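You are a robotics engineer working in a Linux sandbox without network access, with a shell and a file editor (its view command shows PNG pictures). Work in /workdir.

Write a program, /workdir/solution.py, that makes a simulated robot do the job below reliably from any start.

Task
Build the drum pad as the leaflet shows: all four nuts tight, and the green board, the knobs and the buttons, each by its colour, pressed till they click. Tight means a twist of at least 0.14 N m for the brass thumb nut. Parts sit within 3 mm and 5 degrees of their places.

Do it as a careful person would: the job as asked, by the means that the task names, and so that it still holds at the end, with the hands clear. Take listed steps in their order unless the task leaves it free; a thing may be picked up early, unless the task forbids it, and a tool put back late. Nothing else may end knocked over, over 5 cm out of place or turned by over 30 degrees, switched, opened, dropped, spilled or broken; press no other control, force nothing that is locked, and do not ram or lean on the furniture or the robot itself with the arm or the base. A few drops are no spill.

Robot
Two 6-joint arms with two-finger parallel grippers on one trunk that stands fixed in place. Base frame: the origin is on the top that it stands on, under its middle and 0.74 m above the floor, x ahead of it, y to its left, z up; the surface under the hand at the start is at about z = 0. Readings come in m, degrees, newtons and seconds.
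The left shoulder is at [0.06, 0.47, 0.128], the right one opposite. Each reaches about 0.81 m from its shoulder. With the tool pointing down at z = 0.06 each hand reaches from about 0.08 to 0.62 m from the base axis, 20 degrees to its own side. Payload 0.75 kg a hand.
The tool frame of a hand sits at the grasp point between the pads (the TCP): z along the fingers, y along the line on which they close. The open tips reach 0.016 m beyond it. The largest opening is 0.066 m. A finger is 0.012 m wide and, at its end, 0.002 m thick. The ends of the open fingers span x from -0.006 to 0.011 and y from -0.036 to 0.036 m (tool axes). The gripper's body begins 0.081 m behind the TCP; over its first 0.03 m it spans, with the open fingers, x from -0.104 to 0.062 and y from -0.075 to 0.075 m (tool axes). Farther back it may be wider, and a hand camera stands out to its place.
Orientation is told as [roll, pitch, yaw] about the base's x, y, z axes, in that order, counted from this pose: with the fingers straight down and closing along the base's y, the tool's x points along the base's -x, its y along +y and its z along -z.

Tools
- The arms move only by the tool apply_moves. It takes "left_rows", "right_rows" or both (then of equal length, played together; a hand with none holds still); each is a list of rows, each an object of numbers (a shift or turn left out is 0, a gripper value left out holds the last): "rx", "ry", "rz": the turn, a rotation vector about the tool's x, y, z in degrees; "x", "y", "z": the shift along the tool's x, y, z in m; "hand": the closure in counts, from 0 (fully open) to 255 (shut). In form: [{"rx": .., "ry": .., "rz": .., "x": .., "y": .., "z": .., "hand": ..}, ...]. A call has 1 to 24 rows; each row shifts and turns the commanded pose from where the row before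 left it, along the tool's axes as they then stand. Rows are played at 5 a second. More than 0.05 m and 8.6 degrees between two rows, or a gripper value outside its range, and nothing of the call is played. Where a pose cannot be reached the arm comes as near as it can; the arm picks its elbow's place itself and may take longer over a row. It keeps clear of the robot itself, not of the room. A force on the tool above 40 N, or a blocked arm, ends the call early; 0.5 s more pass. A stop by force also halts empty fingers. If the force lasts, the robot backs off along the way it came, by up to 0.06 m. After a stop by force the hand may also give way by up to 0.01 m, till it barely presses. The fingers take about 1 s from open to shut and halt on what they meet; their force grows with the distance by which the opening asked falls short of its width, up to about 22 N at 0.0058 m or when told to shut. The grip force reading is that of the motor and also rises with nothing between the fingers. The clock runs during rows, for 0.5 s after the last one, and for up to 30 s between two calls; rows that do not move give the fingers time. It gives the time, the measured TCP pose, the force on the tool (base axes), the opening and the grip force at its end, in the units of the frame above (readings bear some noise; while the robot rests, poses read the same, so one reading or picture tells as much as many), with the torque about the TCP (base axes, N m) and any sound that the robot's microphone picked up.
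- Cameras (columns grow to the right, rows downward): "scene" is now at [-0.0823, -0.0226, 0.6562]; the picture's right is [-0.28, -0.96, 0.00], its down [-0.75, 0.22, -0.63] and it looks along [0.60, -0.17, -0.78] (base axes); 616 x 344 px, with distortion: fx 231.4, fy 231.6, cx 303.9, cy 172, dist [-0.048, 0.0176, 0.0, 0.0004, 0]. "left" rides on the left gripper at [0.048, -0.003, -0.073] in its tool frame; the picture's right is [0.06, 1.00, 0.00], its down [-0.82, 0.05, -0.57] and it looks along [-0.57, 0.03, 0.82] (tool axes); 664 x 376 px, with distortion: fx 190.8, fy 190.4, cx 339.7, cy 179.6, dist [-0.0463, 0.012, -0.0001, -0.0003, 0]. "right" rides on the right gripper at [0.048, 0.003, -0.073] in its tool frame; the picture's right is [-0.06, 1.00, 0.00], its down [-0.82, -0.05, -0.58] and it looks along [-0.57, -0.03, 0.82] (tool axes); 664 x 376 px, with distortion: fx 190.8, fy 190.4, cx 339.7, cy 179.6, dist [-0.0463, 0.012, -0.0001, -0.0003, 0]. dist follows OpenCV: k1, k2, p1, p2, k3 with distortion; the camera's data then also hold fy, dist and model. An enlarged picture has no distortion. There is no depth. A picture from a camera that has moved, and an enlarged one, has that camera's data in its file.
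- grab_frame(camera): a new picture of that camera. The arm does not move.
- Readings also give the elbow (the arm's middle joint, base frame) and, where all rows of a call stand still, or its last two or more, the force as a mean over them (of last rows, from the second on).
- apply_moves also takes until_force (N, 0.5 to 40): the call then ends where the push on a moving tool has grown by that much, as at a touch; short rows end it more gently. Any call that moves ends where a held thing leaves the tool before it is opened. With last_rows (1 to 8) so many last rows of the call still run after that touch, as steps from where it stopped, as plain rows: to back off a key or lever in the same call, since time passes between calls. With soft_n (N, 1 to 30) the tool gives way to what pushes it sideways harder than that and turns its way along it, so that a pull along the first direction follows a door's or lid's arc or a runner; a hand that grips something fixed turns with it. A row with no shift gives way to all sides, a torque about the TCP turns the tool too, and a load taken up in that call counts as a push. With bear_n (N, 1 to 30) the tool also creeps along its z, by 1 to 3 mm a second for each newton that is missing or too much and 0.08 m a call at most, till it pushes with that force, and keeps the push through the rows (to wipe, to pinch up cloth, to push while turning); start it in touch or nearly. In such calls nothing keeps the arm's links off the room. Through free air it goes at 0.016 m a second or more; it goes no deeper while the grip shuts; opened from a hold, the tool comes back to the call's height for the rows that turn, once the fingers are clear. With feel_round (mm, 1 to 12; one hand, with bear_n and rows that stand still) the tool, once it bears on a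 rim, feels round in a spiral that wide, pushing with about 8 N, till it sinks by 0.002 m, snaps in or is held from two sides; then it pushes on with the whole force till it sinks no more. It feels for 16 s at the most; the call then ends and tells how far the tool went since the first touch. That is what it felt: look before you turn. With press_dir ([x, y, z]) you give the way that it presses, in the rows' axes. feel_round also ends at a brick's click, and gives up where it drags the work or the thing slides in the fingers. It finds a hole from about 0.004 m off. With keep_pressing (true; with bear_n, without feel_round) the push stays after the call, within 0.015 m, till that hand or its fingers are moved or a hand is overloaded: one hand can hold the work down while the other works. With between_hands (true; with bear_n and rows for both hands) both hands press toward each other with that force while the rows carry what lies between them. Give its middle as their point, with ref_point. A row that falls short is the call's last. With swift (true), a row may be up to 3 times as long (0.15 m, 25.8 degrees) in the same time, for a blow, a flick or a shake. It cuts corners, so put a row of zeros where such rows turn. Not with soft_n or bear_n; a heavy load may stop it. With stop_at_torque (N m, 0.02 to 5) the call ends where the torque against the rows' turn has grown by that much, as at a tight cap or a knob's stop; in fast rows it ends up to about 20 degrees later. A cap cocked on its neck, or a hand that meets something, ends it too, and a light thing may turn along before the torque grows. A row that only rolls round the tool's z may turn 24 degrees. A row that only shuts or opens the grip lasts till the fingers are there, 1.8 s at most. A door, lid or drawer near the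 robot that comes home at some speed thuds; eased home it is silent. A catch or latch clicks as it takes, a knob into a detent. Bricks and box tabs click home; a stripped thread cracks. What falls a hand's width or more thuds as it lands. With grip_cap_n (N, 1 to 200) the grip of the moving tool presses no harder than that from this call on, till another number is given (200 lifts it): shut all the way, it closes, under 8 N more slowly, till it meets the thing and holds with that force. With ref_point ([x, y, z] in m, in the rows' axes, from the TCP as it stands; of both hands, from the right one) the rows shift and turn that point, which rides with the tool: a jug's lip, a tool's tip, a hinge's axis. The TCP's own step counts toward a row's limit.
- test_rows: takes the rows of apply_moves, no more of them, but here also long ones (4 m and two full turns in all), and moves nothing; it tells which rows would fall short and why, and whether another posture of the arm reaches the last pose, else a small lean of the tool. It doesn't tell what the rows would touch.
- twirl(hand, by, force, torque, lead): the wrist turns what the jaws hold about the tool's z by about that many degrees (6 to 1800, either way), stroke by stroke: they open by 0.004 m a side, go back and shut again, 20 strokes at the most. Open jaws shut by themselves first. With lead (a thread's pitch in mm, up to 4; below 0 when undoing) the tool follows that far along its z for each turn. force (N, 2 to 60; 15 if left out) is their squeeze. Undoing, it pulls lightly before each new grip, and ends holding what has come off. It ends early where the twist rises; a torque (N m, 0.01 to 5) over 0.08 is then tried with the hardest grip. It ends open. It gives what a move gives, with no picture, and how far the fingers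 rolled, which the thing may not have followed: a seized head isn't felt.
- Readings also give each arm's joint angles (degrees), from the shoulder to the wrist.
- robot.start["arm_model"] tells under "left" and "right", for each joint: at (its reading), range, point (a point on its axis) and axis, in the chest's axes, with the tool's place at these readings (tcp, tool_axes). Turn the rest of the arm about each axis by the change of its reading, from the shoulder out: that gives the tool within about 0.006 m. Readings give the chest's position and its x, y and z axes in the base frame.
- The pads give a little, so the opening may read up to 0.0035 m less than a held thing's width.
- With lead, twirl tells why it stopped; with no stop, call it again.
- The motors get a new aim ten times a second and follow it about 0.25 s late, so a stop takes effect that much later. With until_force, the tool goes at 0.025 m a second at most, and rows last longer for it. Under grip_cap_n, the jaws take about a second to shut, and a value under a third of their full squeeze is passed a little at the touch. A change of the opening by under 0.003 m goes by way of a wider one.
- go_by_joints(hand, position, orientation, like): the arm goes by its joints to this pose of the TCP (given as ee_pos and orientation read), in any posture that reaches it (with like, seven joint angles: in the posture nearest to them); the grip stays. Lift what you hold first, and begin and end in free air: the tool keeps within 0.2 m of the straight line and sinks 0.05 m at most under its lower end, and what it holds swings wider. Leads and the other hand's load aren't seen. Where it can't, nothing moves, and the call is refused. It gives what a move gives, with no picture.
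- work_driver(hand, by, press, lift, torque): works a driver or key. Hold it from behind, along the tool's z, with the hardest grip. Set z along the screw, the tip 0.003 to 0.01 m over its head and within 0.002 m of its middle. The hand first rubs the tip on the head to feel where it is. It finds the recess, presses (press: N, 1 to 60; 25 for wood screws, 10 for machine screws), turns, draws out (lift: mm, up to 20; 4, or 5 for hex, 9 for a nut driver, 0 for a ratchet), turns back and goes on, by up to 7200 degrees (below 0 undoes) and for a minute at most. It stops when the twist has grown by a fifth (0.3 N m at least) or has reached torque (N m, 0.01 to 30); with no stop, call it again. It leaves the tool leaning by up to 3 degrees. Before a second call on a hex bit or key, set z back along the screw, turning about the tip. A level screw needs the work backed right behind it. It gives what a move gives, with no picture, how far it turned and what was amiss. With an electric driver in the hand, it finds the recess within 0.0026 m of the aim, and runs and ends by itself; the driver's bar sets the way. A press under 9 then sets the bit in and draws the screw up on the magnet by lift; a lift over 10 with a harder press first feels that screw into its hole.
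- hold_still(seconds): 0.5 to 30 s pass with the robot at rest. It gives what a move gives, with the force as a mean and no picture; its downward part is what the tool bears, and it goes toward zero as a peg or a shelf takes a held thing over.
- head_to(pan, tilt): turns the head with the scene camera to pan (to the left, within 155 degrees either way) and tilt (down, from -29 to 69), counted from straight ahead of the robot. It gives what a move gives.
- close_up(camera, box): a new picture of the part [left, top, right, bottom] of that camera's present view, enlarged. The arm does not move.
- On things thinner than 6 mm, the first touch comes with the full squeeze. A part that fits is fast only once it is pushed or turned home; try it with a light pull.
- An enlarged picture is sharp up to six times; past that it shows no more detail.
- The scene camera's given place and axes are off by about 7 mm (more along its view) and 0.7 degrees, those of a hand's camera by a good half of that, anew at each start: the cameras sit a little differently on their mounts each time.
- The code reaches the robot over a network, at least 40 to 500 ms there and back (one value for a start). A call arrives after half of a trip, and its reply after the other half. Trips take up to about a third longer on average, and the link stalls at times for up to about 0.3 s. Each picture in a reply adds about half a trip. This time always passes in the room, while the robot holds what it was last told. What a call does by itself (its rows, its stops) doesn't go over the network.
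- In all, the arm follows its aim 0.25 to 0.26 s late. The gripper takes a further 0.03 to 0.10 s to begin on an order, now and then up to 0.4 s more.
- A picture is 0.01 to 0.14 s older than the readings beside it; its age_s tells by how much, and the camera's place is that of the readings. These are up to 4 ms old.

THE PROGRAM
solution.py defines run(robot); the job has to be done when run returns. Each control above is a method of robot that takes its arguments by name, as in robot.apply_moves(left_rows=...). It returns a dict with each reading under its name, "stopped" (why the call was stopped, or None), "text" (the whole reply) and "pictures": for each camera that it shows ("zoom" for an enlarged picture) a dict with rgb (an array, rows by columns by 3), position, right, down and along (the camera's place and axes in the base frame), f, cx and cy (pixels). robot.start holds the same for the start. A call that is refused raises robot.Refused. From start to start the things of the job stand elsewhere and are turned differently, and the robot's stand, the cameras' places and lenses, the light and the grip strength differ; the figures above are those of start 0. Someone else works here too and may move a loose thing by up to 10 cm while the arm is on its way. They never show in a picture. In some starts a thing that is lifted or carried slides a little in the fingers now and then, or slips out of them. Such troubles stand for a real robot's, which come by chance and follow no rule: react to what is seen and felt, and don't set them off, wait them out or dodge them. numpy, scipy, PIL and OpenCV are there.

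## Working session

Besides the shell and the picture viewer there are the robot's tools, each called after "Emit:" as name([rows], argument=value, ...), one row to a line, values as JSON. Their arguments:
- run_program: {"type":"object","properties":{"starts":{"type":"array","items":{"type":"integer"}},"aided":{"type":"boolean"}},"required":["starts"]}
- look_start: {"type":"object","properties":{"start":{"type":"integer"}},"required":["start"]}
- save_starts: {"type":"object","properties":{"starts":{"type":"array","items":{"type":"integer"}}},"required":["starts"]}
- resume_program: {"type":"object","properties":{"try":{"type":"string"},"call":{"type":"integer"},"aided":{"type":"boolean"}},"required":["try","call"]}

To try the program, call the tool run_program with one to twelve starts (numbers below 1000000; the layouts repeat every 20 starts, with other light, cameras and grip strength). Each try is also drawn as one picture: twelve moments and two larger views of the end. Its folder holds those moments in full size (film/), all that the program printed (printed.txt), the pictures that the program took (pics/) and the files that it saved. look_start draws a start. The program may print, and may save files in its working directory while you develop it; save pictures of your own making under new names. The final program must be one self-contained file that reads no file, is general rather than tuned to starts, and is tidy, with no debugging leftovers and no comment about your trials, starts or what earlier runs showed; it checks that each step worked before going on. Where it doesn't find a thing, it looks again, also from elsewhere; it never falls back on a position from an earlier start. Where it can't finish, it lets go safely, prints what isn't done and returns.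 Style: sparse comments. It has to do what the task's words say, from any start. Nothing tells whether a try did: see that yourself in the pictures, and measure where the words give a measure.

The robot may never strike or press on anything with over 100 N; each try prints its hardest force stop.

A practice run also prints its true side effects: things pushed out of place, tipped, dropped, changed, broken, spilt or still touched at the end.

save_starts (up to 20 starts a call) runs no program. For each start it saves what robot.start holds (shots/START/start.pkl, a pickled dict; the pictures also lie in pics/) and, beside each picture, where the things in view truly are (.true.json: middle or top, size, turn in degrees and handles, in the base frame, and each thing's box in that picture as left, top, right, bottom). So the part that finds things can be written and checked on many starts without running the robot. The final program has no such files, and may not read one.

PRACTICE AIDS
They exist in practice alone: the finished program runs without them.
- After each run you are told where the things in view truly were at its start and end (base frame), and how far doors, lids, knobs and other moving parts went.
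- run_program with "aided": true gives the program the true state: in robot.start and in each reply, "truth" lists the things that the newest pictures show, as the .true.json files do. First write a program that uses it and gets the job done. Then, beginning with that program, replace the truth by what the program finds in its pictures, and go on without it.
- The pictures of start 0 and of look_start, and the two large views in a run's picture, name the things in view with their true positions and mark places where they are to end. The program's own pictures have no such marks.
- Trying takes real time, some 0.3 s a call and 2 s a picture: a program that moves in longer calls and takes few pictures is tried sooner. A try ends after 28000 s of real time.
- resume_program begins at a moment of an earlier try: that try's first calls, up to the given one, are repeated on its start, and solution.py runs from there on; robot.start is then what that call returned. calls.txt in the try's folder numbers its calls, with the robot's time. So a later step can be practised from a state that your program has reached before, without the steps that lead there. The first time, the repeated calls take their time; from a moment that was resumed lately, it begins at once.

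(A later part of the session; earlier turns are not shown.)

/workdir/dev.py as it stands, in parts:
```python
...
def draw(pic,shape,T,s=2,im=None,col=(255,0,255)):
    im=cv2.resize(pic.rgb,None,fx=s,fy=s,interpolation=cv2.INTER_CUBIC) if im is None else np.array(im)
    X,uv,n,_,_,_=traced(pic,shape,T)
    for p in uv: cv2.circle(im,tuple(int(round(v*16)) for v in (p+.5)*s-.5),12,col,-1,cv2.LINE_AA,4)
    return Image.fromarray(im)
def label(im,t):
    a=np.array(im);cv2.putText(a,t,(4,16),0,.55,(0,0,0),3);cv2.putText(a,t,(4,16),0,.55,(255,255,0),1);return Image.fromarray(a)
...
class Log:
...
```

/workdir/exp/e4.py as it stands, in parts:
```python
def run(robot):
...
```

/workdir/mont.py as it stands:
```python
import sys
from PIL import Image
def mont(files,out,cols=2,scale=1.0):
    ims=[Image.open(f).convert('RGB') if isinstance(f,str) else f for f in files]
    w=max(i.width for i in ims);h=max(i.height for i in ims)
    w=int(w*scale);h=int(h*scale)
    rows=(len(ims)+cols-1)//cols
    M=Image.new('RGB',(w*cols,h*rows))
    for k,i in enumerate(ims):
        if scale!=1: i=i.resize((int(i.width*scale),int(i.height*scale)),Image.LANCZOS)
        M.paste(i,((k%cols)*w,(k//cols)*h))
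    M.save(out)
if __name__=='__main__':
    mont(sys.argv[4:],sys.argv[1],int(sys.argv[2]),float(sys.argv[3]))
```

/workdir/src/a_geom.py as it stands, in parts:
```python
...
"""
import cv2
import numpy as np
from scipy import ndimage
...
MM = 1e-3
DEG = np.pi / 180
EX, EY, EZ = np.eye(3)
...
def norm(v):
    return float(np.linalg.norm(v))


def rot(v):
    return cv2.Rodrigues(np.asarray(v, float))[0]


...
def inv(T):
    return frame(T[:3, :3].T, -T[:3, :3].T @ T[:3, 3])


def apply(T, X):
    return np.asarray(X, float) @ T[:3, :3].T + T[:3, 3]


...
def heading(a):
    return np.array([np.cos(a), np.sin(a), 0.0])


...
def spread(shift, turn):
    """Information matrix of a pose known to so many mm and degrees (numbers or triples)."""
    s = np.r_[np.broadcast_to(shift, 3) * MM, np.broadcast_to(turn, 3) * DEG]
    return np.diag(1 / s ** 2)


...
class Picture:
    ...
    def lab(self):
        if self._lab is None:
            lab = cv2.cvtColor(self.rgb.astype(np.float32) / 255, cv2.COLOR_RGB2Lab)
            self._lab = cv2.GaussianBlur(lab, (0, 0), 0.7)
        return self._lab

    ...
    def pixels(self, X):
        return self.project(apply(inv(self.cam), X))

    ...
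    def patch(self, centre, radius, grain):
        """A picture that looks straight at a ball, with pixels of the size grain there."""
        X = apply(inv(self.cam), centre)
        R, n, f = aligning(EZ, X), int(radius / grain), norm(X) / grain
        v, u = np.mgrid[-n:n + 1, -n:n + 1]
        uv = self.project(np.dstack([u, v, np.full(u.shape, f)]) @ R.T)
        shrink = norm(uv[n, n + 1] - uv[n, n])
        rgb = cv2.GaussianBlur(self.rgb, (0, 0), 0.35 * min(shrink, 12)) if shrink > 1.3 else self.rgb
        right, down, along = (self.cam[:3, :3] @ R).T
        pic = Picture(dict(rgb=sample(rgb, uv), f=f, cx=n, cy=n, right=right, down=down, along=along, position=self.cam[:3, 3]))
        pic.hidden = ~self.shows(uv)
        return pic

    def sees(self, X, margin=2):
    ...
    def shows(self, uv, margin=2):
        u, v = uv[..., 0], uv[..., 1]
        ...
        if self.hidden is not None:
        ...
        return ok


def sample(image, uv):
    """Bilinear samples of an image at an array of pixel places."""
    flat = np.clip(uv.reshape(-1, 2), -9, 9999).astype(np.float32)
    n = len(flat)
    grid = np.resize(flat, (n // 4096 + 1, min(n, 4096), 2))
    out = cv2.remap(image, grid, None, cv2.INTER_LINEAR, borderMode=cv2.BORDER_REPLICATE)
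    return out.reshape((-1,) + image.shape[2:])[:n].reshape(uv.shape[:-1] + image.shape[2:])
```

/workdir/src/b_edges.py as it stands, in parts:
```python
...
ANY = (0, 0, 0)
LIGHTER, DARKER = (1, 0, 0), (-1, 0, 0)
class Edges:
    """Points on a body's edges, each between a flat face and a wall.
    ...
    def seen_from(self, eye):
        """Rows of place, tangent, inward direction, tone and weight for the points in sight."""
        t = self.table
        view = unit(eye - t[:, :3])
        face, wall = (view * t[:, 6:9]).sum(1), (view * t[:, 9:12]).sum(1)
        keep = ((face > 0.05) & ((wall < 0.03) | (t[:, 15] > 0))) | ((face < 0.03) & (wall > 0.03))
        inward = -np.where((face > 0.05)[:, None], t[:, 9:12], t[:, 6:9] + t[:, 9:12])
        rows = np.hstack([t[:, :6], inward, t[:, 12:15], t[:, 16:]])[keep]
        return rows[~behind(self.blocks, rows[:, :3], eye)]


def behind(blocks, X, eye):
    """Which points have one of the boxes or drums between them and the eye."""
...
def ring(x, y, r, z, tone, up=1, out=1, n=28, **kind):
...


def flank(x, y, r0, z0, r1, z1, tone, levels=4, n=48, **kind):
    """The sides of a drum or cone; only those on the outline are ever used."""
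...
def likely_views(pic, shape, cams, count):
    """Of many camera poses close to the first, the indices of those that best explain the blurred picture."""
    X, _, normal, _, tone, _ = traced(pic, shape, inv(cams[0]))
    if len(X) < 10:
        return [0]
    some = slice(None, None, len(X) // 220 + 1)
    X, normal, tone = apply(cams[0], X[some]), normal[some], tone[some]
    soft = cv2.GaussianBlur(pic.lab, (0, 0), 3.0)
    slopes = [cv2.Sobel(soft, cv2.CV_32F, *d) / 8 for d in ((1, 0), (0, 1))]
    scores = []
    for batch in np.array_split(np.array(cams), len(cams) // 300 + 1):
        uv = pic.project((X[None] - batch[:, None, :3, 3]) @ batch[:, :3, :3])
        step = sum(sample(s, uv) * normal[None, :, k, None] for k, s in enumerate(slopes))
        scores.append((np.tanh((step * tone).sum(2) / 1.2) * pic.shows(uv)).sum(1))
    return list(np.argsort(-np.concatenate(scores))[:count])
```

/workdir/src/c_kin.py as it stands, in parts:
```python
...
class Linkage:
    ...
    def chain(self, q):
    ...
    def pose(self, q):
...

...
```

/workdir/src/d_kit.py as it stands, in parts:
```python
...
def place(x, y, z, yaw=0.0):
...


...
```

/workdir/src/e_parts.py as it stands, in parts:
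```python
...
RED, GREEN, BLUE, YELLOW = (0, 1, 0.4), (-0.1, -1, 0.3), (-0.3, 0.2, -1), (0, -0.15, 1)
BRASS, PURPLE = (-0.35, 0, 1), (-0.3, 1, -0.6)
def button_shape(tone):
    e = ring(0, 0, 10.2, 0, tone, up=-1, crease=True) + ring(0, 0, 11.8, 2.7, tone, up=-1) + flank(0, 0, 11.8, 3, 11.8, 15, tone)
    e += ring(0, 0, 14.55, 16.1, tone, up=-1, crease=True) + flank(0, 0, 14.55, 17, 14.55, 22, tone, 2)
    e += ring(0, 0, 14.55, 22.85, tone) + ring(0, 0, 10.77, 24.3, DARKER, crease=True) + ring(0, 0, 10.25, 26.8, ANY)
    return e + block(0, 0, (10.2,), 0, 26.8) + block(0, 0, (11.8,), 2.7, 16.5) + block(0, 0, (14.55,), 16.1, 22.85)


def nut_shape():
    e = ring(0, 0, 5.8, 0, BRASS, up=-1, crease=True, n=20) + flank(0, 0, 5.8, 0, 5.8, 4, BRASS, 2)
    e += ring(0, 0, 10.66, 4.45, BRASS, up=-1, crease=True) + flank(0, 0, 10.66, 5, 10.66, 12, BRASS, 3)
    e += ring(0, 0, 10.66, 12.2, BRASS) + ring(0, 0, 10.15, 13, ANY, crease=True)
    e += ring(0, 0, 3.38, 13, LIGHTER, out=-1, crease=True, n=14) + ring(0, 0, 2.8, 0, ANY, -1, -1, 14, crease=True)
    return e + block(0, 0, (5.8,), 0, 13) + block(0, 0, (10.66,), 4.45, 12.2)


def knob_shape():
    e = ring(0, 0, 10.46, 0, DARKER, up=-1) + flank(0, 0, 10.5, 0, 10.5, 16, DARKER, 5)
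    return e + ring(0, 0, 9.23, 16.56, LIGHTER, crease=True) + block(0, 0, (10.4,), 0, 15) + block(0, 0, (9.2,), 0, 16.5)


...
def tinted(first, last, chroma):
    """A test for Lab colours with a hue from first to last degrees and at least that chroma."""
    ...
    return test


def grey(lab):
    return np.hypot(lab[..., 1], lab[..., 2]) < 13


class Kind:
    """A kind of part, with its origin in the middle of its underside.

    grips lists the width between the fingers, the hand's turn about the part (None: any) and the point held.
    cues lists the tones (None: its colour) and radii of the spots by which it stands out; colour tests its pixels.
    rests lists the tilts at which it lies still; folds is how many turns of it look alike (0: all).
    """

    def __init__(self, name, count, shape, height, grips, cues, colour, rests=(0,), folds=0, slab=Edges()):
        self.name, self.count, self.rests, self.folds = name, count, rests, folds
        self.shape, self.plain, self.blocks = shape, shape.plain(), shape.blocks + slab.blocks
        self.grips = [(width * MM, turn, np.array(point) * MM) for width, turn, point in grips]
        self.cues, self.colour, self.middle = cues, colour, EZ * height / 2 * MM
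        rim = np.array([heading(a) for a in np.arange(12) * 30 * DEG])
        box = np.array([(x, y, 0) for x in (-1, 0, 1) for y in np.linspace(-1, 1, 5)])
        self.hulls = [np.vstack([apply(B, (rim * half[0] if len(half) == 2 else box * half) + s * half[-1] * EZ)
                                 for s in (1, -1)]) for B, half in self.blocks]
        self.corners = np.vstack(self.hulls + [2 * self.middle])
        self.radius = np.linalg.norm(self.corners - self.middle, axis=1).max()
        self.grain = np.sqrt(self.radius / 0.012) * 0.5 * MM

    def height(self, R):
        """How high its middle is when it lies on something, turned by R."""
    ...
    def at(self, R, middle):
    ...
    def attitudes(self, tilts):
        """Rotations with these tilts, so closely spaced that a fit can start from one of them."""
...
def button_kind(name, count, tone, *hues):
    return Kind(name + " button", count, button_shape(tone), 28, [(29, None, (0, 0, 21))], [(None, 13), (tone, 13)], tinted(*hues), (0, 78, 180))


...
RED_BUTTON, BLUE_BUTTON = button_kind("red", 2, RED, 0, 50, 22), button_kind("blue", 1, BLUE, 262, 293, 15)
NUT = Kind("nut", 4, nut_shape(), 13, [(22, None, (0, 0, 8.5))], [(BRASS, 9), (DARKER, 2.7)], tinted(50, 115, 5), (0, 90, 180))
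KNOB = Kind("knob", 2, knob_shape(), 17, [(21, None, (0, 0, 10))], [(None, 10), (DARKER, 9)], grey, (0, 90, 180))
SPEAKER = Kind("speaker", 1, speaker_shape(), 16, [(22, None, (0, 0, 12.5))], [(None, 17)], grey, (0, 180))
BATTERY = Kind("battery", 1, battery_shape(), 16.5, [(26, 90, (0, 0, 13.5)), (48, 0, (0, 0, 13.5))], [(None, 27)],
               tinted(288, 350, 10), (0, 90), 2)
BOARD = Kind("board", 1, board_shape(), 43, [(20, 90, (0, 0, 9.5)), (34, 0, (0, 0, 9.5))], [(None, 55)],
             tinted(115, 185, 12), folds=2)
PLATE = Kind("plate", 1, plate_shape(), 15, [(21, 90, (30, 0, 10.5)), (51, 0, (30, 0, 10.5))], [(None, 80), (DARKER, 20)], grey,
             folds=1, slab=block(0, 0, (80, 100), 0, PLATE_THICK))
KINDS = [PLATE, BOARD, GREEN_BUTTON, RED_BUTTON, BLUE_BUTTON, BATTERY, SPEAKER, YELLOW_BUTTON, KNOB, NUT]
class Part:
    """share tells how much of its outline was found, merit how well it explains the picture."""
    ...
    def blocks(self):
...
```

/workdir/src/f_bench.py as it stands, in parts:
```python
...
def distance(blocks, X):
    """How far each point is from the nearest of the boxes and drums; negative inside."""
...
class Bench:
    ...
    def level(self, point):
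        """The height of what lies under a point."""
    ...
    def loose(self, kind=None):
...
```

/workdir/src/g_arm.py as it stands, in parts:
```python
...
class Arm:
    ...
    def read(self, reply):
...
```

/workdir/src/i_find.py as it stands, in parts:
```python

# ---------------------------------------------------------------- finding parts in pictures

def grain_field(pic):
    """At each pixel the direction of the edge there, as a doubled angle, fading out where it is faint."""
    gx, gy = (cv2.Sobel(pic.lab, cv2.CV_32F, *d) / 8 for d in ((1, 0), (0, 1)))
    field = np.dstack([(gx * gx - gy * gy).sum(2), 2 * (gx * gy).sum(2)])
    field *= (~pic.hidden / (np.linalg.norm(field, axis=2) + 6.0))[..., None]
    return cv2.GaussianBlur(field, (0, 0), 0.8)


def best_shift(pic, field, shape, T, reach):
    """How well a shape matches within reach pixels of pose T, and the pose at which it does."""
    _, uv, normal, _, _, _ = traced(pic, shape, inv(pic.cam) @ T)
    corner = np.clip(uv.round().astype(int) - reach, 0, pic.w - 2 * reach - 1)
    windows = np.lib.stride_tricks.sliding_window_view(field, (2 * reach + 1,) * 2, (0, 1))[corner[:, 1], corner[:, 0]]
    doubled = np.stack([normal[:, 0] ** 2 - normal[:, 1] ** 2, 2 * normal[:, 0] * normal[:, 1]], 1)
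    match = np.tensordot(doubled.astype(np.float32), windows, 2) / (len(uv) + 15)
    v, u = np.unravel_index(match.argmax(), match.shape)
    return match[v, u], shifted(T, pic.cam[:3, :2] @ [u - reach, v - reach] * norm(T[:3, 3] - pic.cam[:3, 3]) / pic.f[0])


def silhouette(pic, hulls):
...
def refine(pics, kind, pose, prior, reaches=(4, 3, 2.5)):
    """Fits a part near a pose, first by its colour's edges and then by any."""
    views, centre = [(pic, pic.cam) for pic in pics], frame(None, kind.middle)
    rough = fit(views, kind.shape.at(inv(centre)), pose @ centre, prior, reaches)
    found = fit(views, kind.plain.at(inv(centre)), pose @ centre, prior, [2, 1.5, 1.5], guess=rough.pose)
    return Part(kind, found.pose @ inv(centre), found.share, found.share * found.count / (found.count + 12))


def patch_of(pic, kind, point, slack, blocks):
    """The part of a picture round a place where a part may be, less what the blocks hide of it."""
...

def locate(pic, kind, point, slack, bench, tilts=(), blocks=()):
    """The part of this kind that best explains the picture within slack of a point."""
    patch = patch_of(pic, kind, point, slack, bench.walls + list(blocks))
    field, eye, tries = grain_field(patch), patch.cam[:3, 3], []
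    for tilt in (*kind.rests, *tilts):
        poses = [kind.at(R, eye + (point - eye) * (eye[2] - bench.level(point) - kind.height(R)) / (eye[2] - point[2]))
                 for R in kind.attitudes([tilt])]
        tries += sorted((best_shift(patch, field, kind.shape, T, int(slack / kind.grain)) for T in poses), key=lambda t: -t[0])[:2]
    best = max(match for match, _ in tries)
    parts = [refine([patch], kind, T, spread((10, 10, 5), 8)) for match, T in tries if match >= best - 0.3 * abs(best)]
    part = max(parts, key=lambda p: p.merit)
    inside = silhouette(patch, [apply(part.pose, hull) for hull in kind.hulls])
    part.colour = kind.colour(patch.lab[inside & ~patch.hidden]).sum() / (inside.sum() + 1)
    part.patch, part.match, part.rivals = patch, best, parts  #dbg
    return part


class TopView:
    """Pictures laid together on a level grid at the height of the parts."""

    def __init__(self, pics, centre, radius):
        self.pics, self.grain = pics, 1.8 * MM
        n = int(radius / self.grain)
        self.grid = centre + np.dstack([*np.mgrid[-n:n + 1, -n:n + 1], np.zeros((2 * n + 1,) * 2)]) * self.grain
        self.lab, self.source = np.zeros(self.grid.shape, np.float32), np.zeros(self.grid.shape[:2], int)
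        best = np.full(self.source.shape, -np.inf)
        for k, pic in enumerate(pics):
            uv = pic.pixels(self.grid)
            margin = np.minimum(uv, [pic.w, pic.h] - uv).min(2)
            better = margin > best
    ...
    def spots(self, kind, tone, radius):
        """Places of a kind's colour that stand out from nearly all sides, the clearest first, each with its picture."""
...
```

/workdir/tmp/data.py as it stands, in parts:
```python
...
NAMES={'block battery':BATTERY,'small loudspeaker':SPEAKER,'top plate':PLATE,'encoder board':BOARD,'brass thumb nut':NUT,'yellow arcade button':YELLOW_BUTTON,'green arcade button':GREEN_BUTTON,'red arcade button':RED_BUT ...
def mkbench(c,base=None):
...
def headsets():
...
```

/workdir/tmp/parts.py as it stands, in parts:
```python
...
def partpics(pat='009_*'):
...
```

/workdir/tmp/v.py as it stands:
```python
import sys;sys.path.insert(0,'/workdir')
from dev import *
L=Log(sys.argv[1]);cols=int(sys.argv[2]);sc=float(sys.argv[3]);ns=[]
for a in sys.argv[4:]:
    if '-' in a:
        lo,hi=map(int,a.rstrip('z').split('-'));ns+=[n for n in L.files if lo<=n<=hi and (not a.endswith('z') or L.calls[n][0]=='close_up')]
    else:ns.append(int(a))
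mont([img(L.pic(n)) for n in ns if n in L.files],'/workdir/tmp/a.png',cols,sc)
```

```bash
cd /workdir; python3 - <<'E'
s=open('src/i_find.py').read()
s=s.replace('''def grain_field(pic):
    """At each pixel the direction of the edge there, as a doubled angle, fading out where it is faint."""
    gx, gy = (cv2.Sobel(pic.lab, cv2.CV_32F, *d) / 8 for d in ((1, 0), (0, 1)))
''','''def edge_field(pic):
    """At each pixel the direction of the edge there, as a doubled angle, fading out where it is faint."""
    gx, gy = slopes(pic.lab)
''').replace("grain_field(patch)","edge_field(patch)")
a=s.index('def locate(');b=s.index('class TopView')
s=s[:a]+'''def locate(pic, kind, point, slack, bench, tilts=(), blocks=()):
    """The part of this kind that best explains the picture within slack of a point."""
    patch = patch_of(pic, kind, point, slack, bench.walls + list(blocks))
    field, eye, tries = edge_field(patch), patch.cam[:3, 3], []
    for tilt in (*kind.rests, *tilts):
        poses = [kind.at(R, eye + (point - eye) * (eye[2] - bench.level(point) - kind.height(R)) / (eye[2] - point[2]))
                 for R in kind.attitudes([tilt])]
        tries += sorted((best_shift(patch, field, kind.shape, T, int(slack / kind.grain)) for T in poses), key=lambda t: -t[0])[:2]
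    best = max(match for match, _ in tries)
    if best < 0.25:
        return Part(kind, tries[0][1])
    parts = [refine([patch], kind, T, spread((10, 10, 8), 15)) for match, T in tries if match > 0.65 * best]
    parts = [judged(patch, field, part) for part in parts]
    part = max(parts, key=lambda p: p.merit + 0.01 * np.cos(p.tilt))
    part.patch, part.match, part.rivals = patch, best, parts  #dbg
    return part


def judged(patch, field, part):
    """Rates a fitted part by the directions of the picture's edges as well, and by its colour."""
    kind = part.kind
    inside = silhouette(patch, [apply(part.pose, hull) for hull in kind.hulls])
    shown = inside & ~patch.hidden
    coloured = kind.colour(patch.lab[shown]).sum() / max(shown.sum(), 0.6 * inside.sum(), 1)
    part.merit = (part.merit + best_shift(patch, field, kind.shape, part.pose, 0)[0]) / 2 * min(coloured / kind.coloured, 1)
    return part


'''+s[b:]+'''

def overlap(a, b):
    return min(distance(a.blocks(), b.middle), distance(b.blocks(), a.middle)) < 0.005 or norm(a.middle - b.middle) < 0.012


def search(pics, kinds, centre, radius, bench, patience=5):
    """The loose parts of these kinds that the pictures show round a place."""
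    view, fixed, found = TopView(pics, centre, radius), [part for part in bench.parts if part not in bench.loose()], []
    for kind in kinds:
        wanted, tried = kind.count - sum(part.kind is kind for part in fixed), []
        taken = [b for part in fixed + [p for p in found if p.merit > CERTAIN] for b in part.blocks()]
        rows = [[(pic, point) for pic, point in islice(view.spots(kind, *cue), 40) if distance(taken, point) > 0.004
                 and not behind(bench.walls, point[None] + 0.015 * EZ, pic.cam[:3, 3])[0]][:wanted + patience] for cue in kind.cues]
        for pic, point in filter(None, chain(*zip_longest(*rows))):
            certain = [part for part in found if part.kind is kind and part.merit > CERTAIN]
            if len(certain) >= wanted:
                break
            if all(norm((point - other)[:2]) > 0.5 * kind.radius for other in tried + [part.middle for part in certain]):
                tried.append(point)
                part = locate(pic, kind, point, 0.45 * kind.radius + 0.008, bench)
                if part.merit > LIKELY and not any(overlap(part, other) for other in certain + fixed):
                    found.append(part)
    kept = []
    for part in sorted(found, key=lambda p: -p.merit):
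        if sum(other.kind is part.kind for other in kept + fixed) < part.kind.count and not any(overlap(part, other) for other in kept):
            kept.append(part)
    return kept
'''
s=s.replace("finding parts in pictures\n","finding parts in pictures\n\nLIKELY, CERTAIN = 0.39, 0.55\n\n",1)
open('src/i_find.py','w').write(s)
s=open('src/a_geom.py').read()
s=s.replace("import cv2\n","from itertools import chain, islice, zip_longest\n\nimport cv2\n",1)
s=s.replace('''        """A picture that looks straight at a ball, with pixels of the size grain there."""''','''        """A picture that looks straight at a ball, with pixels of the size grain there and with full contrast."""''')
s=s.replace("        pic.hidden = ~self.shows(uv)\n","        pic.hidden = ~self.shows(uv)\n        pic.lab[:] *= 8.5 / np.clip(np.percentile(np.linalg.norm(np.dstack(slopes(pic.lab)), axis=2), 95), 4, 8.5)\n")
s+='''

def slopes(image):
    return [cv2.Sobel(image, cv2.CV_32F, *d) / 8 for d in ((1, 0), (0, 1))]
'''
open('src/a_geom.py','w').write(s)
s=open('src/b_edges.py').read()
s=s.replace('''    soft = cv2.GaussianBlur(pic.lab, (0, 0), 3.0)
    slopes = [cv2.Sobel(soft, cv2.CV_32F, *d) / 8 for d in ((1, 0), (0, 1))]
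    scores = []
''','''    soft, scores = slopes(cv2.GaussianBlur(pic.lab, (0, 0), 3.0)), []
''').replace("for k, s in enumerate(slopes))","for k, s in enumerate(soft))")
open('src/b_edges.py','w').write(s)
s=open('src/e_parts.py').read()
s=s.replace("cues, colour, rests=(0,), folds=0, slab=Edges()):","cues, colour, coloured=0.75, rests=(0,), folds=0, slab=Edges()):")
s=s.replace("self.cues, self.colour, self.middle = cues, colour, EZ","self.cues, self.colour, self.coloured, self.middle = cues, colour, coloured, EZ")
s=s.replace("tinted(*hues), (0, 78, 180))","tinted(*hues),\n                rests=(0, 78, 180))").replace("5), (0, 90, 180))","5), rests=(0, 90, 180))").replace("grey, (0, 90, 180))","grey, rests=(0, 90, 180))").replace("grey, (0, 180))","grey, 0.6, (0, 180))").replace("10), (0, 90), 2)","10), 0.38, (0, 90), 2)").replace("12), folds=2)","12), 0.42, folds=2)")
s=s.replace("; colour tests its pixels.",".\n    colour tests its pixels, and coloured is the share of them that should pass.")
open('src/e_parts.py','w').write(s)
s=open('src/i_find.py').read()
s=s.replace("kind.colour(patch.lab[shown])","kind.colour(to_lab(patch.rgb)[shown])")
open('src/i_find.py','w').write(s)
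s=open('src/a_geom.py').read()
s=s.replace('''            lab = cv2.cvtColor(self.rgb.astype(np.float32) / 255, cv2.COLOR_RGB2Lab)
            self._lab = cv2.GaussianBlur(lab, (0, 0), 0.7)''','''            self._lab = cv2.GaussianBlur(to_lab(self.rgb), (0, 0), 0.7)''')
s=s.replace("def sample(image","def to_lab(rgb):\n    return cv2.cvtColor(rgb.astype(np.float32) / 255, cv2.COLOR_RGB2Lab)\n\n\ndef sample(image")
open('src/a_geom.py','w').write(s)
E
cd tmp; cat > d3.py <<'E'
from data import *
import time,itertools
from multiprocessing import Pool
def one(i):
    L,pics,T,b=list(itertools.islice(headsets(),i,i+1))[0];t0=time.time()
    F=search(pics,KINDS,np.array([-.03,-.03,.02]),.5,b);s='%s %.1fs min %.2f'%(L.run[4:],time.time()-t0,min(P.merit for P in F));E=[]
    for k,p,t in T:
        P=min(F,key=lambda P:norm(P.middle-p))
        if P.kind is not k or norm(P.middle-p)>.016:s+=' | MISS %s %s'%(k.name,(p/MM).round())
        else:
            F.remove(P) if len(F)>1 else F.clear();E.append(norm(P.middle-p)/MM)
            if abs(P.tilt/DEG-t['tilt'])>20:s+=' | %s tilt %d/%d'%(k.name,P.tilt/DEG,t['tilt'])
            if not F:F=[Part(PLATE,place(999,0,0))]
    return s+''.join(' | FALSE %s %.2f %s'%(P.kind.name,P.merit,(P.middle/MM).round()) for P in F if P.merit)+' err %.0f %.0f'%(np.median(E),max(E))
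if __name__=='__main__':print('\n'.join(Pool(2).map(one,range(18))))
E
time python3 d3.py
```

```text
start12 6.8s min 0.58 | nut tilt 3/180 | red button tilt 168/0 err 3 10
start16 8.8s min 0.50 err 3 6
start18 6.8s min 0.62 err 4 12
start5 6.9s min 0.56 err 4 11
start6 9.4s min 0.52 err 3 9
start9 9.6s min 0.45 | battery tilt 100/0 | MISS speaker [  -3. -321.   17.] | blue button tilt 161/0 | red button tilt 164/0 err 4 7
start40 8.6s min 0.51 | nut tilt 0/53 | red button tilt 169/0 err 3 7
start41 6.8s min 0.56 err 4 9
start42 6.0s min 0.57 err 4 9
start43 6.9s min 0.48 | nut tilt 4/180 err 4 10
start44 6.9s min 0.55 err 3 9
start47 6.5s min 0.58 err 2 7
start48 5.8s min 0.56 | red button tilt 163/0 err 3 10
start50 6.5s min 0.54 | MISS speaker [120. -66.  17.] err 3 9
start51 9.0s min 0.54 err 4 12
start53 8.1s min 0.50 | red button tilt 172/0 err 5 12
start55 7.4s min 0.56 err 3 8
start59 3.8s min 0.52 | MISS speaker [ 240. -272.    8.] | nut tilt 8/48 err 4 10
real	1m13.914s
user	2m23.092s
sys	0m3.320s
```

```bash
cd /workdir; python3 - <<'E'
s=open('src/e_parts.py').read()
s=s.replace("[(None, 17)], grey","[(None, 17), (DARKER, 8), (BLUE, 17)],\n               grey").replace("[(None, 10), (DARKER, 9)]","[(None, 10), (DARKER, 9), (BLUE, 10)]").replace("lab[..., 2]) < 13","lab[..., 2]) < 11")
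open('src/e_parts.py','w').write(s)
s=open('src/i_find.py').read()
s=s.replace("p.merit + 0.01 * np.cos(p.tilt))","p.merit + 0.01 * np.cos(p.tilt) - 0.003 * min(12, *abs(p.tilt / DEG - np.array(kind.rests))))")
open('src/i_find.py','w').write(s)
E
cd tmp; cat > d6.py <<'E'
from data import *
from parts import partpics
import time
from multiprocessing import Pool
A=partpics('00[89]_*')
def one(i):
    P=A[i];k=NAMES[P.t['name']];b=mkbench(None,P.meta['base']);t0=time.time()
    F=locate(P,k,P.p+np.random.default_rng(i).normal(0,.003,3),.012,b,() if k.folds else (25,50,130,155))
    riv=max([r.merit for r in F.rivals if abs(r.tilt-F.tilt)>.5]+[0])
    im=draw(F.patch,k.shape,inv(F.patch.cam)@F.pose,3).resize((260,260))
    return dict(run=P.run,kind=k.name,err=(F.middle-P.p)/MM,tilt=F.tilt/DEG,ttilt=P.t['tilt'],merit=F.merit,riv=riv,dt=time.time()-t0,im=label(im,'%s %d/%d %.2f %.2f'%(P.run[9:],F.tilt/DEG,P.t['tilt'],F.merit,riv)))
if __name__=='__main__':
    R=Pool(2).map(one,range(len(A)))
    for k in KINDS:
        S=[r for r in R if r['kind']==k.name]
        if S:print('%-14s'%k.name,len(S),'dt %.2f'%np.mean([r['dt'] for r in S]),'err',np.mean([r['err'] for r in S],0),np.std([r['err'] for r in S],0),'tilt',np.percentile([abs(r['tilt']-r['ttilt']) for r in S],[50,90,100]),'merit',np.percentile([r['merit'] for r in S],[0,10,50]),'margin',np.percentile([r['merit']-r['riv'] for r in S],[0,10,50]))
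    S=sorted(R,key=lambda r:-abs(r['tilt']-r['ttilt']))[:10]+sorted(R,key=lambda r:r['merit'])[:7]+sorted(R,key=lambda r:r['merit']-r['riv'])[:11]
    mont([r['im'] for r in S],'a.png',7,1.)
E
time python3 d6.py
```

```text
board          9 dt 0.07 err [ 0.54 -0.22  0.03] [0.34 0.29 0.4 ] tilt [0.53 0.62 0.77] merit [0.66 0.68 0.72] margin [0.66 0.68 0.72]
green button   9 dt 0.11 err [ 0.23  0.08 -0.75] [0.17 0.43 0.47] tilt [2.84 5.02 5.07] merit [0.61 0.61 0.65] margin [0.01 0.03 0.13]
red button     16 dt 0.11 err [ 0.07  0.15 -0.65] [0.54 0.49 0.4 ] tilt [1.98 3.65 4.56] merit [0.63 0.63 0.68] margin [0.05 0.08 0.14]
blue button    9 dt 0.12 err [ 0.1  -0.26  0.31] [0.93 1.01 2.04] tilt [ 4.35 22.25 57.88] merit [0.39 0.43 0.59] margin [-0.01  0.01  0.06]
battery        9 dt 0.04 err [ 0.46  0.42 -0.82] [0.62 0.63 0.9 ] tilt [ 1.43 16.48 19.84] merit [0.67 0.7  0.74] margin [0.15 0.17 0.74]
speaker        10 dt 0.07 err [ 0.34  0.25 -0.23] [0.31 0.23 0.44] tilt [1.24 1.98 2.02] merit [0.23 0.25 0.7 ] margin [0.09 0.11 0.24]
yellow button  17 dt 0.11 err [-0.07 -0.12 -0.24] [0.51 0.64 0.7 ] tilt [1.58 3.82 6.73] merit [0.58 0.6  0.63] margin [0.01 0.03 0.14]
knob           19 dt 0.07 err [ 0.3   0.08 -0.62] [0.2  0.19 0.31] tilt [0.39 0.87 1.55] merit [0.36 0.57 0.73] margin [0.1  0.14 0.21]
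nut            37 dt 0.10 err [-0.04  1.18 -1.71] [0.34 0.83 1.49] tilt [  1.33   6.2  178.27] merit [0.44 0.5  0.65] margin [0.01 0.1  0.14]
real	0m8.959s
user	0m15.353s
sys	0m0.220s
```

View /workdir/tmp/a.png

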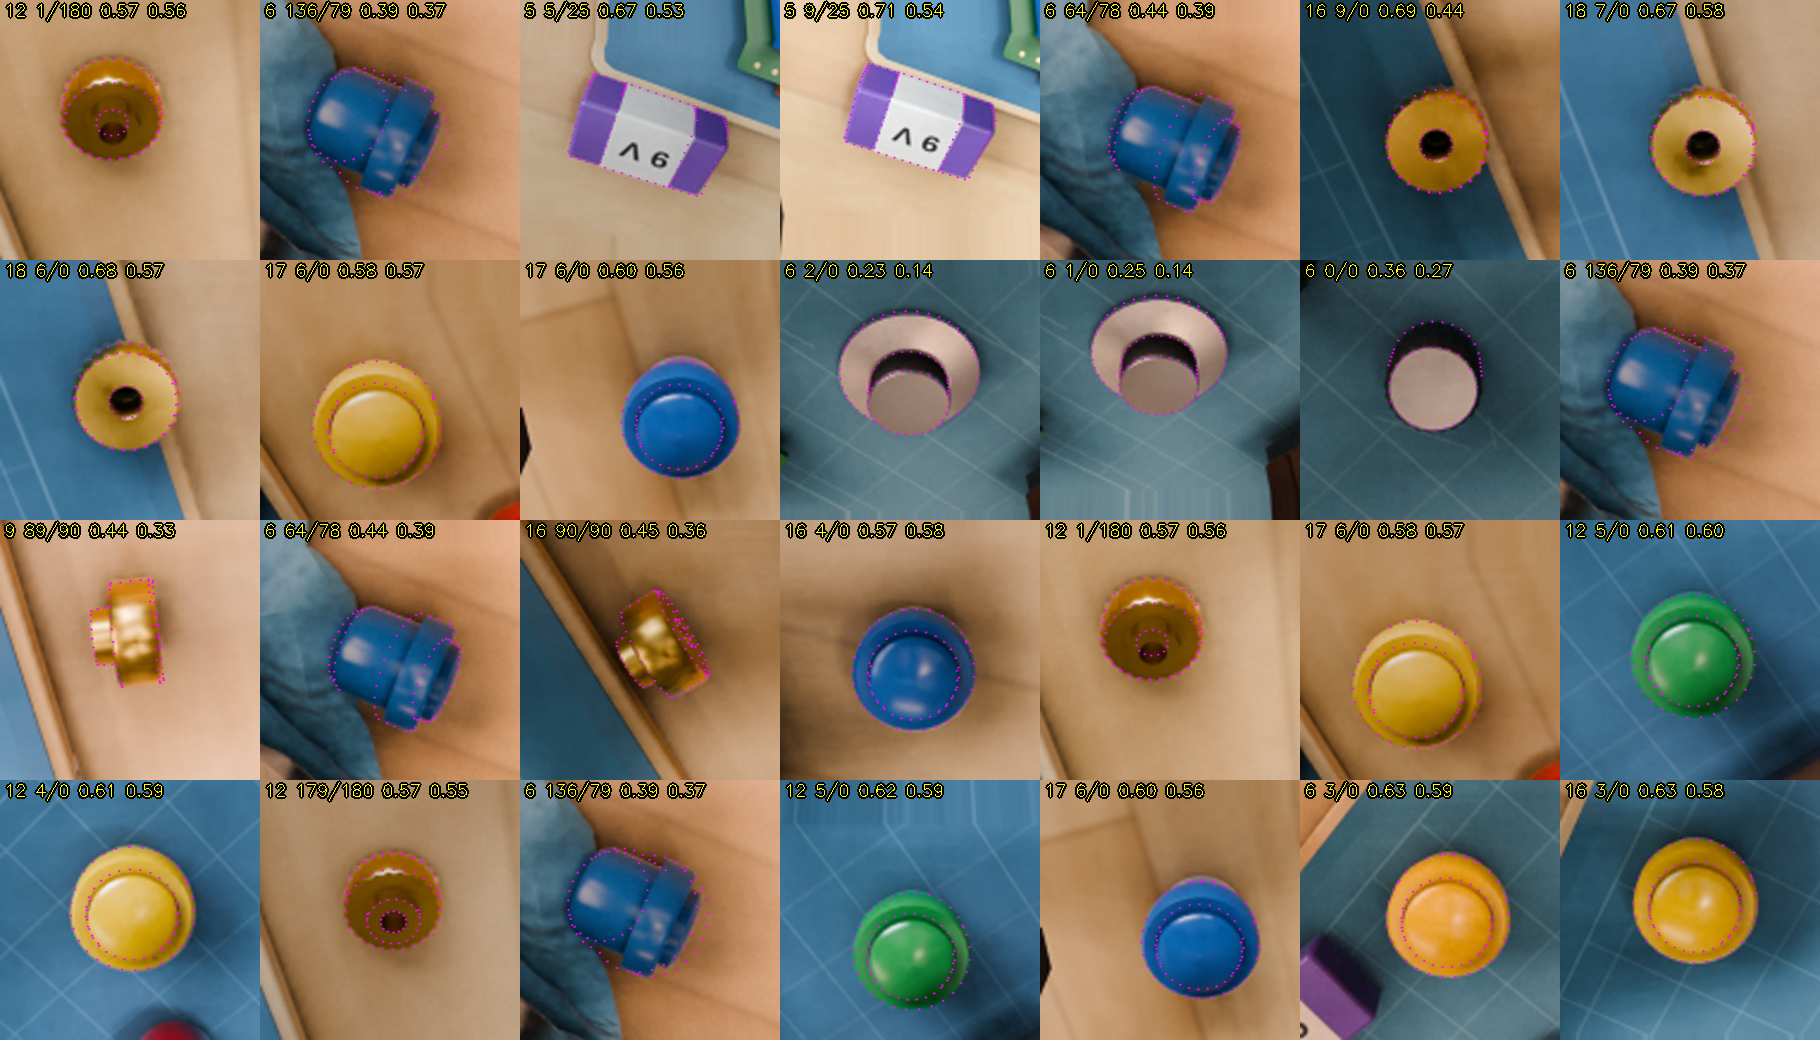

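```bash
cd /workdir; python3 - <<'E'
s=open('src/e_parts.py').read()
s=s.replace("    return np.hypot(lab[..., 1], lab[..., 2]) < 11","    return np.clip((24 - np.hypot(lab[..., 1], lab[..., 2])) / 20, 0, 1)")
s=s.replace("grey, rests=(0, 90, 180))","grey, 0.55, (0, 90, 180))").replace("grey, 0.6, (0, 180))","grey, 0.45, (0, 180))").replace("(DARKER, 20)], grey,","(DARKER, 20)], grey, 0.45,")
s=s.replace("e += ring(0, 0, 3.38, 13, LIGHTER, out=-1, crease=True, n=14) + ring(0, 0, 2.8, 0, ANY, -1, -1, 14, crease=True)","e += ring(0, 0, 3.38, 13, LIGHTER, out=-1, crease=True) + ring(0, 0, 2.8, 0, LIGHTER, -1, -1, crease=True)")
s=s.replace("flank(0, 0, 11.8, 3, 11.8, 15, tone)","flank(0, 0, 11.8, 3, 11.8, 15, tone, 7)").replace("14.55, 22, tone, 2)","14.55, 22, tone, 3)").replace("5.8, 4, BRASS, 2)","5.8, 4, BRASS, 3)").replace("10.66, 12, BRASS, 3)","10.66, 12, BRASS, 5)").replace("16, DARKER, 5)","16, DARKER, 8)")
open('src/e_parts.py','w').write(s)
s=open('src/b_edges.py').read()
s=s.replace("        rows = np.hstack([t[:, :6], inward, t[:, 12:15], t[:, 16:]])[keep]","        weight = t[:, 16:] * np.linalg.norm(np.cross(view, t[:, 3:6]), axis=1, keepdims=True)\n        rows = np.hstack([t[:, :6], inward, t[:, 12:15], weight])[keep]")
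open('src/b_edges.py','w').write(s)
s=open('src/i_find.py').read()
s=s.replace("_, uv, normal, _, _, _ = traced","_, uv, normal, _, _, weight = traced").replace("np.tensordot(doubled.astype(np.float32), windows, 2) / (len(uv) + 15)","np.tensordot(np.float32(doubled * weight[:, None]), windows, 2) / (weight.sum() + 12)").replace("found.count + 12","found.count + 10")
a=s.index('def locate(');b=s.index('def judged')
s=s[:a]+'''def locate(pic, kind, point, slack, bench, thorough=False, blocks=()):
    """The part of this kind that best explains the picture within slack of a point."""
    patch = patch_of(pic, kind, point, slack, bench.walls + list(blocks))
    field, eye, tries = edge_field(patch), patch.cam[:3, 3], []
    for tilt in kind.rests + ((25, 50, 130, 155) if thorough and not kind.folds else ()):
        poses = [kind.at(R, eye + (point - eye) * (eye[2] - bench.level(point) - kind.height(R)) / (eye[2] - point[2]))
                 for R in kind.attitudes([tilt])]
        tries += sorted((best_shift(patch, field, kind.shape, T, int(slack / kind.grain)) for T in poses), key=lambda t: -t[0])[:2]
    best = max(match for match, _ in tries)
    if best < 0.25:
        return Part(kind, tries[0][1])

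    def fitted(poses):
        return [judged(patch, field, refine([patch], kind, T, spread((10, 10, 8), 15))) for T in poses]

    def credit(part):
        return part.merit + 0.01 * np.cos(part.tilt) - 0.003 * min(12, *abs(part.tilt / DEG - np.array(kind.rests)))

    parts = fitted(T for match, T in tries if match > 0.65 * best)
    for _ in range(2 if thorough else 0):
        part = max(parts, key=credit)
        poses = [kind.at(rot(heading(a) * 14 * DEG) @ part.pose[:3, :3], part.middle) for a in np.arange(6) * 60 * DEG]
        parts += fitted(best_shift(patch, field, kind.shape, T, 4)[1] for T in poses + [part.pose])
    max(parts, key=credit).__dict__.update(patch=patch, match=best, rivals=parts)  #dbg
    return max(parts, key=credit)


'''+s[b:]
open('src/i_find.py','w').write(s)
E
cd tmp; sed -i 's/,() if k.folds else (25,50,130,155))/,True)/' d6.py; python3 d6.py
```

```text
board          9 dt 0.24 err [ 0.51 -0.24  0.09] [0.32 0.27 0.33] tilt [0.53 0.67 0.7 ] merit [0.68 0.69 0.74] margin [0.68 0.69 0.74]
green button   9 dt 0.24 err [ 0.23  0.02 -0.74] [0.2  0.44 0.56] tilt [2.75 4.78 5.06] merit [0.64 0.64 0.68] margin [0.02 0.03 0.12]
red button     16 dt 0.25 err [ 0.06  0.12 -0.62] [0.53 0.48 0.41] tilt [1.88 3.32 4.17] merit [0.65 0.65 0.7 ] margin [0.05 0.08 0.14]
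blue button    9 dt 0.25 err [ 0.42  0.02 -0.8 ] [0.8  1.08 1.06] tilt [1.68 6.28 6.81] merit [0.54 0.55 0.62] margin [-0.    0.03  0.14]
battery        9 dt 0.12 err [ 0.48  0.35 -0.48] [0.7  0.62 1.06] tilt [1.19 3.67 4.91] merit [0.75 0.76 0.77] margin [0.25 0.25 0.76]
speaker        10 dt 0.17 err [ 0.35  0.27 -0.29] [0.32 0.23 0.42] tilt [1.21 2.01 2.11] merit [0.7  0.7  0.72] margin [0.07 0.12 0.24]
yellow button  17 dt 0.24 err [-0.06 -0.16 -0.25] [0.54 0.64 0.72] tilt [1.59 3.46 4.53] merit [0.6  0.62 0.65] margin [0.02 0.03 0.16]
knob           19 dt 0.17 err [ 0.29  0.06 -0.62] [0.23 0.21 0.42] tilt [0.42 0.8  2.11] merit [0.6  0.71 0.75] margin [0.13 0.15 0.2 ]
nut            37 dt 0.42 err [ 0.01  1.08 -1.51] [0.37 1.11 1.82] tilt [1.65 6.48 8.34] merit [0.44 0.57 0.67] margin [0.08 0.1  0.18]
```

View /workdir/tmp/a.png

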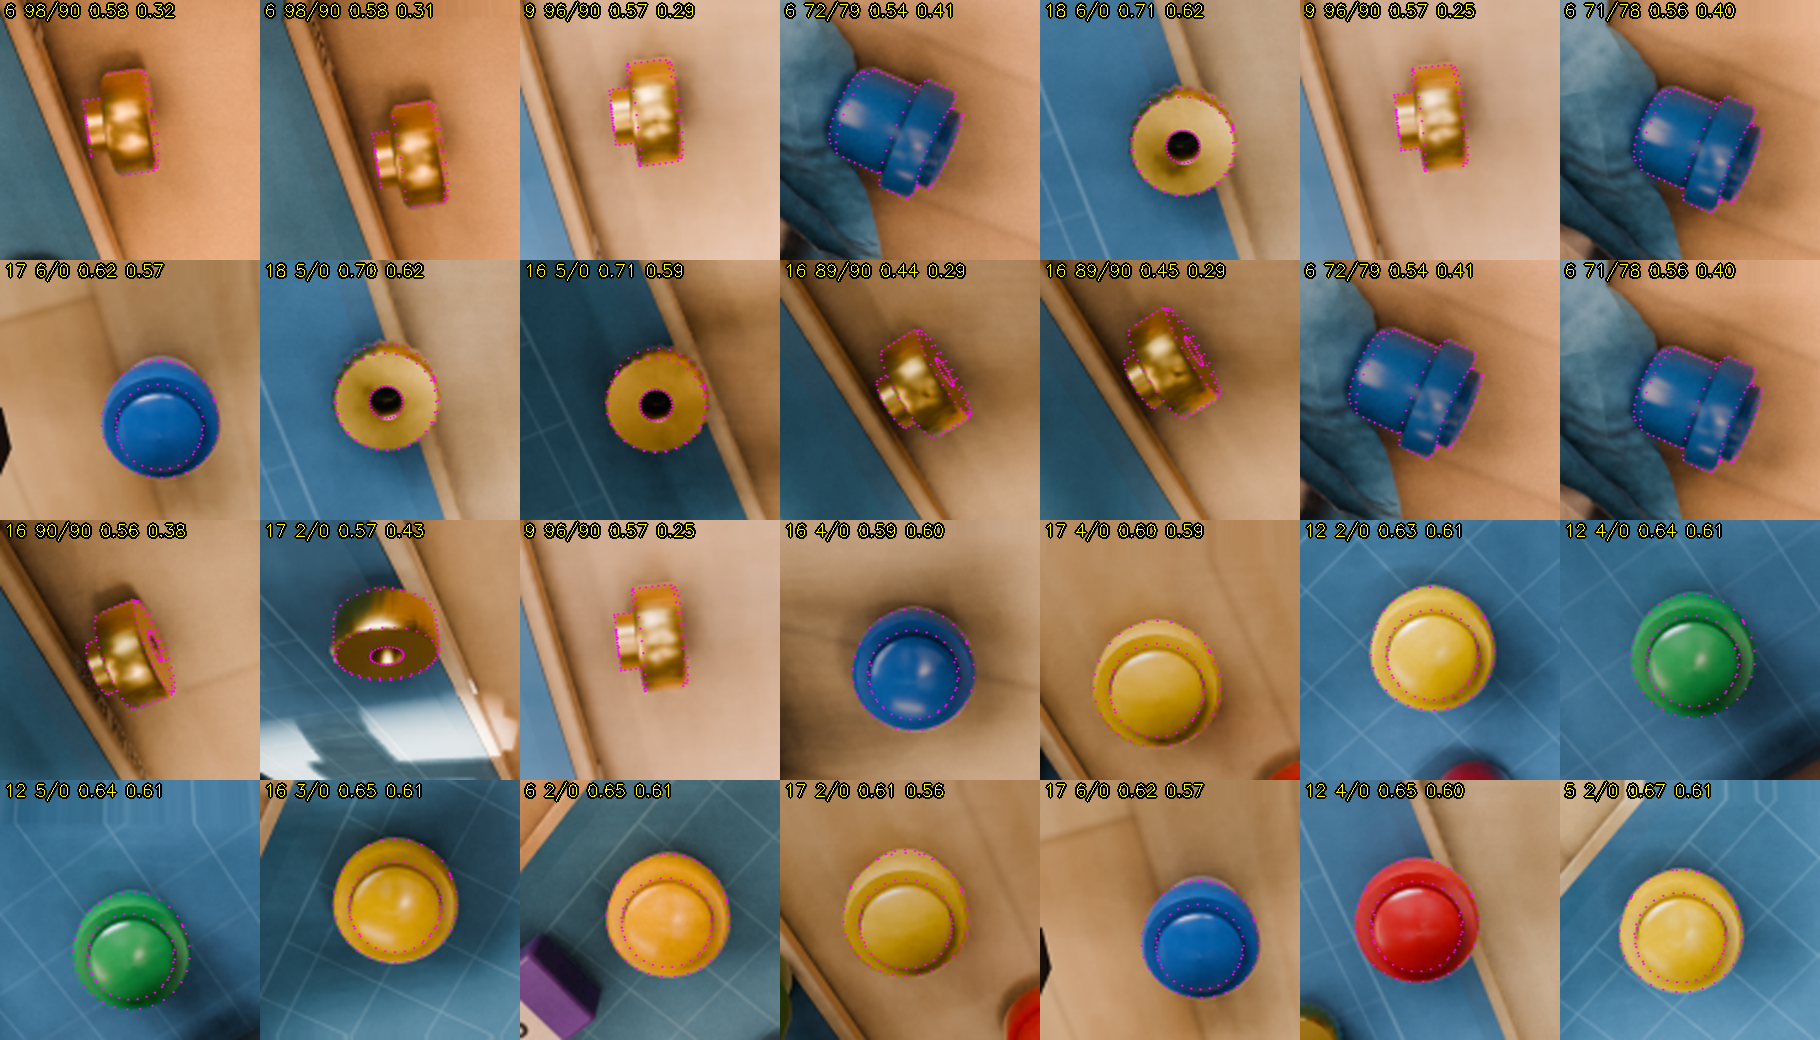

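```bash
cd /workdir; grep -v creep runs/010_start14/say.txt | cut -c1-150 | sed -n '/located plate/,/TRUTH top/p'; python3 - <<'E'
from dev import *
L=Log('010_start14');print([(n,L.calls[n][0][0]) for n in L.files])
E
```

```text
112 164 located plate 0.82 [0.5 1.5 -0.3 -0.4 -0.1 0.1]
113 167   slid [-0.2 -0.2 3.4 0.2 -0.2 0.3]
116 171 closed 21.40 [-0.1 -0.4 0.8 0.2 0.9 0.2]
118 173 in hand 0.72 [0.3 -0.2 -0.3 0.0 0.0 0.3] [3.8 0.1 12.3] 21.40
118 173 q [-47.8 37.4 67.8 -16.2 62.8 47.0]
120 176 look left 1.69 0.36 77.29 [-0.3 -1.1 0.4 0.1 0.0 -0.0] False
121 176 in hand 0.69 [0.0 -0.0 0.0 -0.0 0.1 -0.1] [3.8 0.0 12.3] 21.40
122 179   slid [0.5 0.7 0.1 0.1 0.2 0.2]
126 184     at [0.5 -0.1 13.3] [4.7 -3.3 1.2]
127 185     at [0.9 -0.1 11.4] [1.0 -0.2 9.4]
128 188     at [1.0 -0.2 11.1] [-2.1 3.3 13.2]
129 189     push [1.0 -0.1 10.9] [-4.1 4.3 17.7]
131 190 in hand 0.79 [-0.0 0.0 -0.0 -0.4 -0.1 -0.1] [3.9 0.0 12.0] 21.40
131 190   ends [1.9 -0.3 10.4] 0.27
134 194 TRUTH top plate ([array([ 1., -1., 63.])], [(-90.0, 0)])
[(6, 'g'), (7, 'c'), (8, 'c'), (9, 'g'), (11, 'c'), (13, 'g'), (15, 'g'), (17, 'g'), (19, 'g'), (22, 'c'), (24, 'g'), (26, 'g'), (28, 'g'), (30, 'g'), (32, 'g'), (33, 'c'), (38, 'c'), (40, 'g'), (41, 'c'), (46, 'c'), (56, 'c'), (59, 'c'), (61, 'g'), (62, 'c'), (67, 'c'), (69, 'g'), (70, 'c'), (76, 'c'), (80, 'c'), (83, 'c'), (85, 'g'), (86, 'c'), (92, 'c'), (94, 'g'), (95, 'c'), (101, 'c'), (105, 'c'), (108, 'c'), (111, 'g'), (112, 'c'), (118, 'c'), (120, 'g'), (121, 'c'), (125, 'c'), (131, 'c'), (134, 'c'), (137, 'g'), (138, 'c'), (144, 'c'), (146, 'g'), (147, 'c'), (152, 'c'), (162, 'c'), (165, 'c'), (167, 'g'), (168, 'c'), (173, 'c'), (175, 'g'), (176, 'c'), (182, 'c'), (192, 'c'), (195, 'c'), (197, 'g'), (198, 'c'), (203, 'c'), (205, 'g'), (206, 'c'),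 (212, 'c'), (218, 'c'), (220, 'c'), (222, 'c'), (224, 'c'), (227, 'c')]
```

```bash
cd /workdir; python3 tmp/v.py 010_start14 4 .7 40 46 56 69 80 105 111 120 125 131 134 146 152 175 182 212
```

```text
(no output)
```

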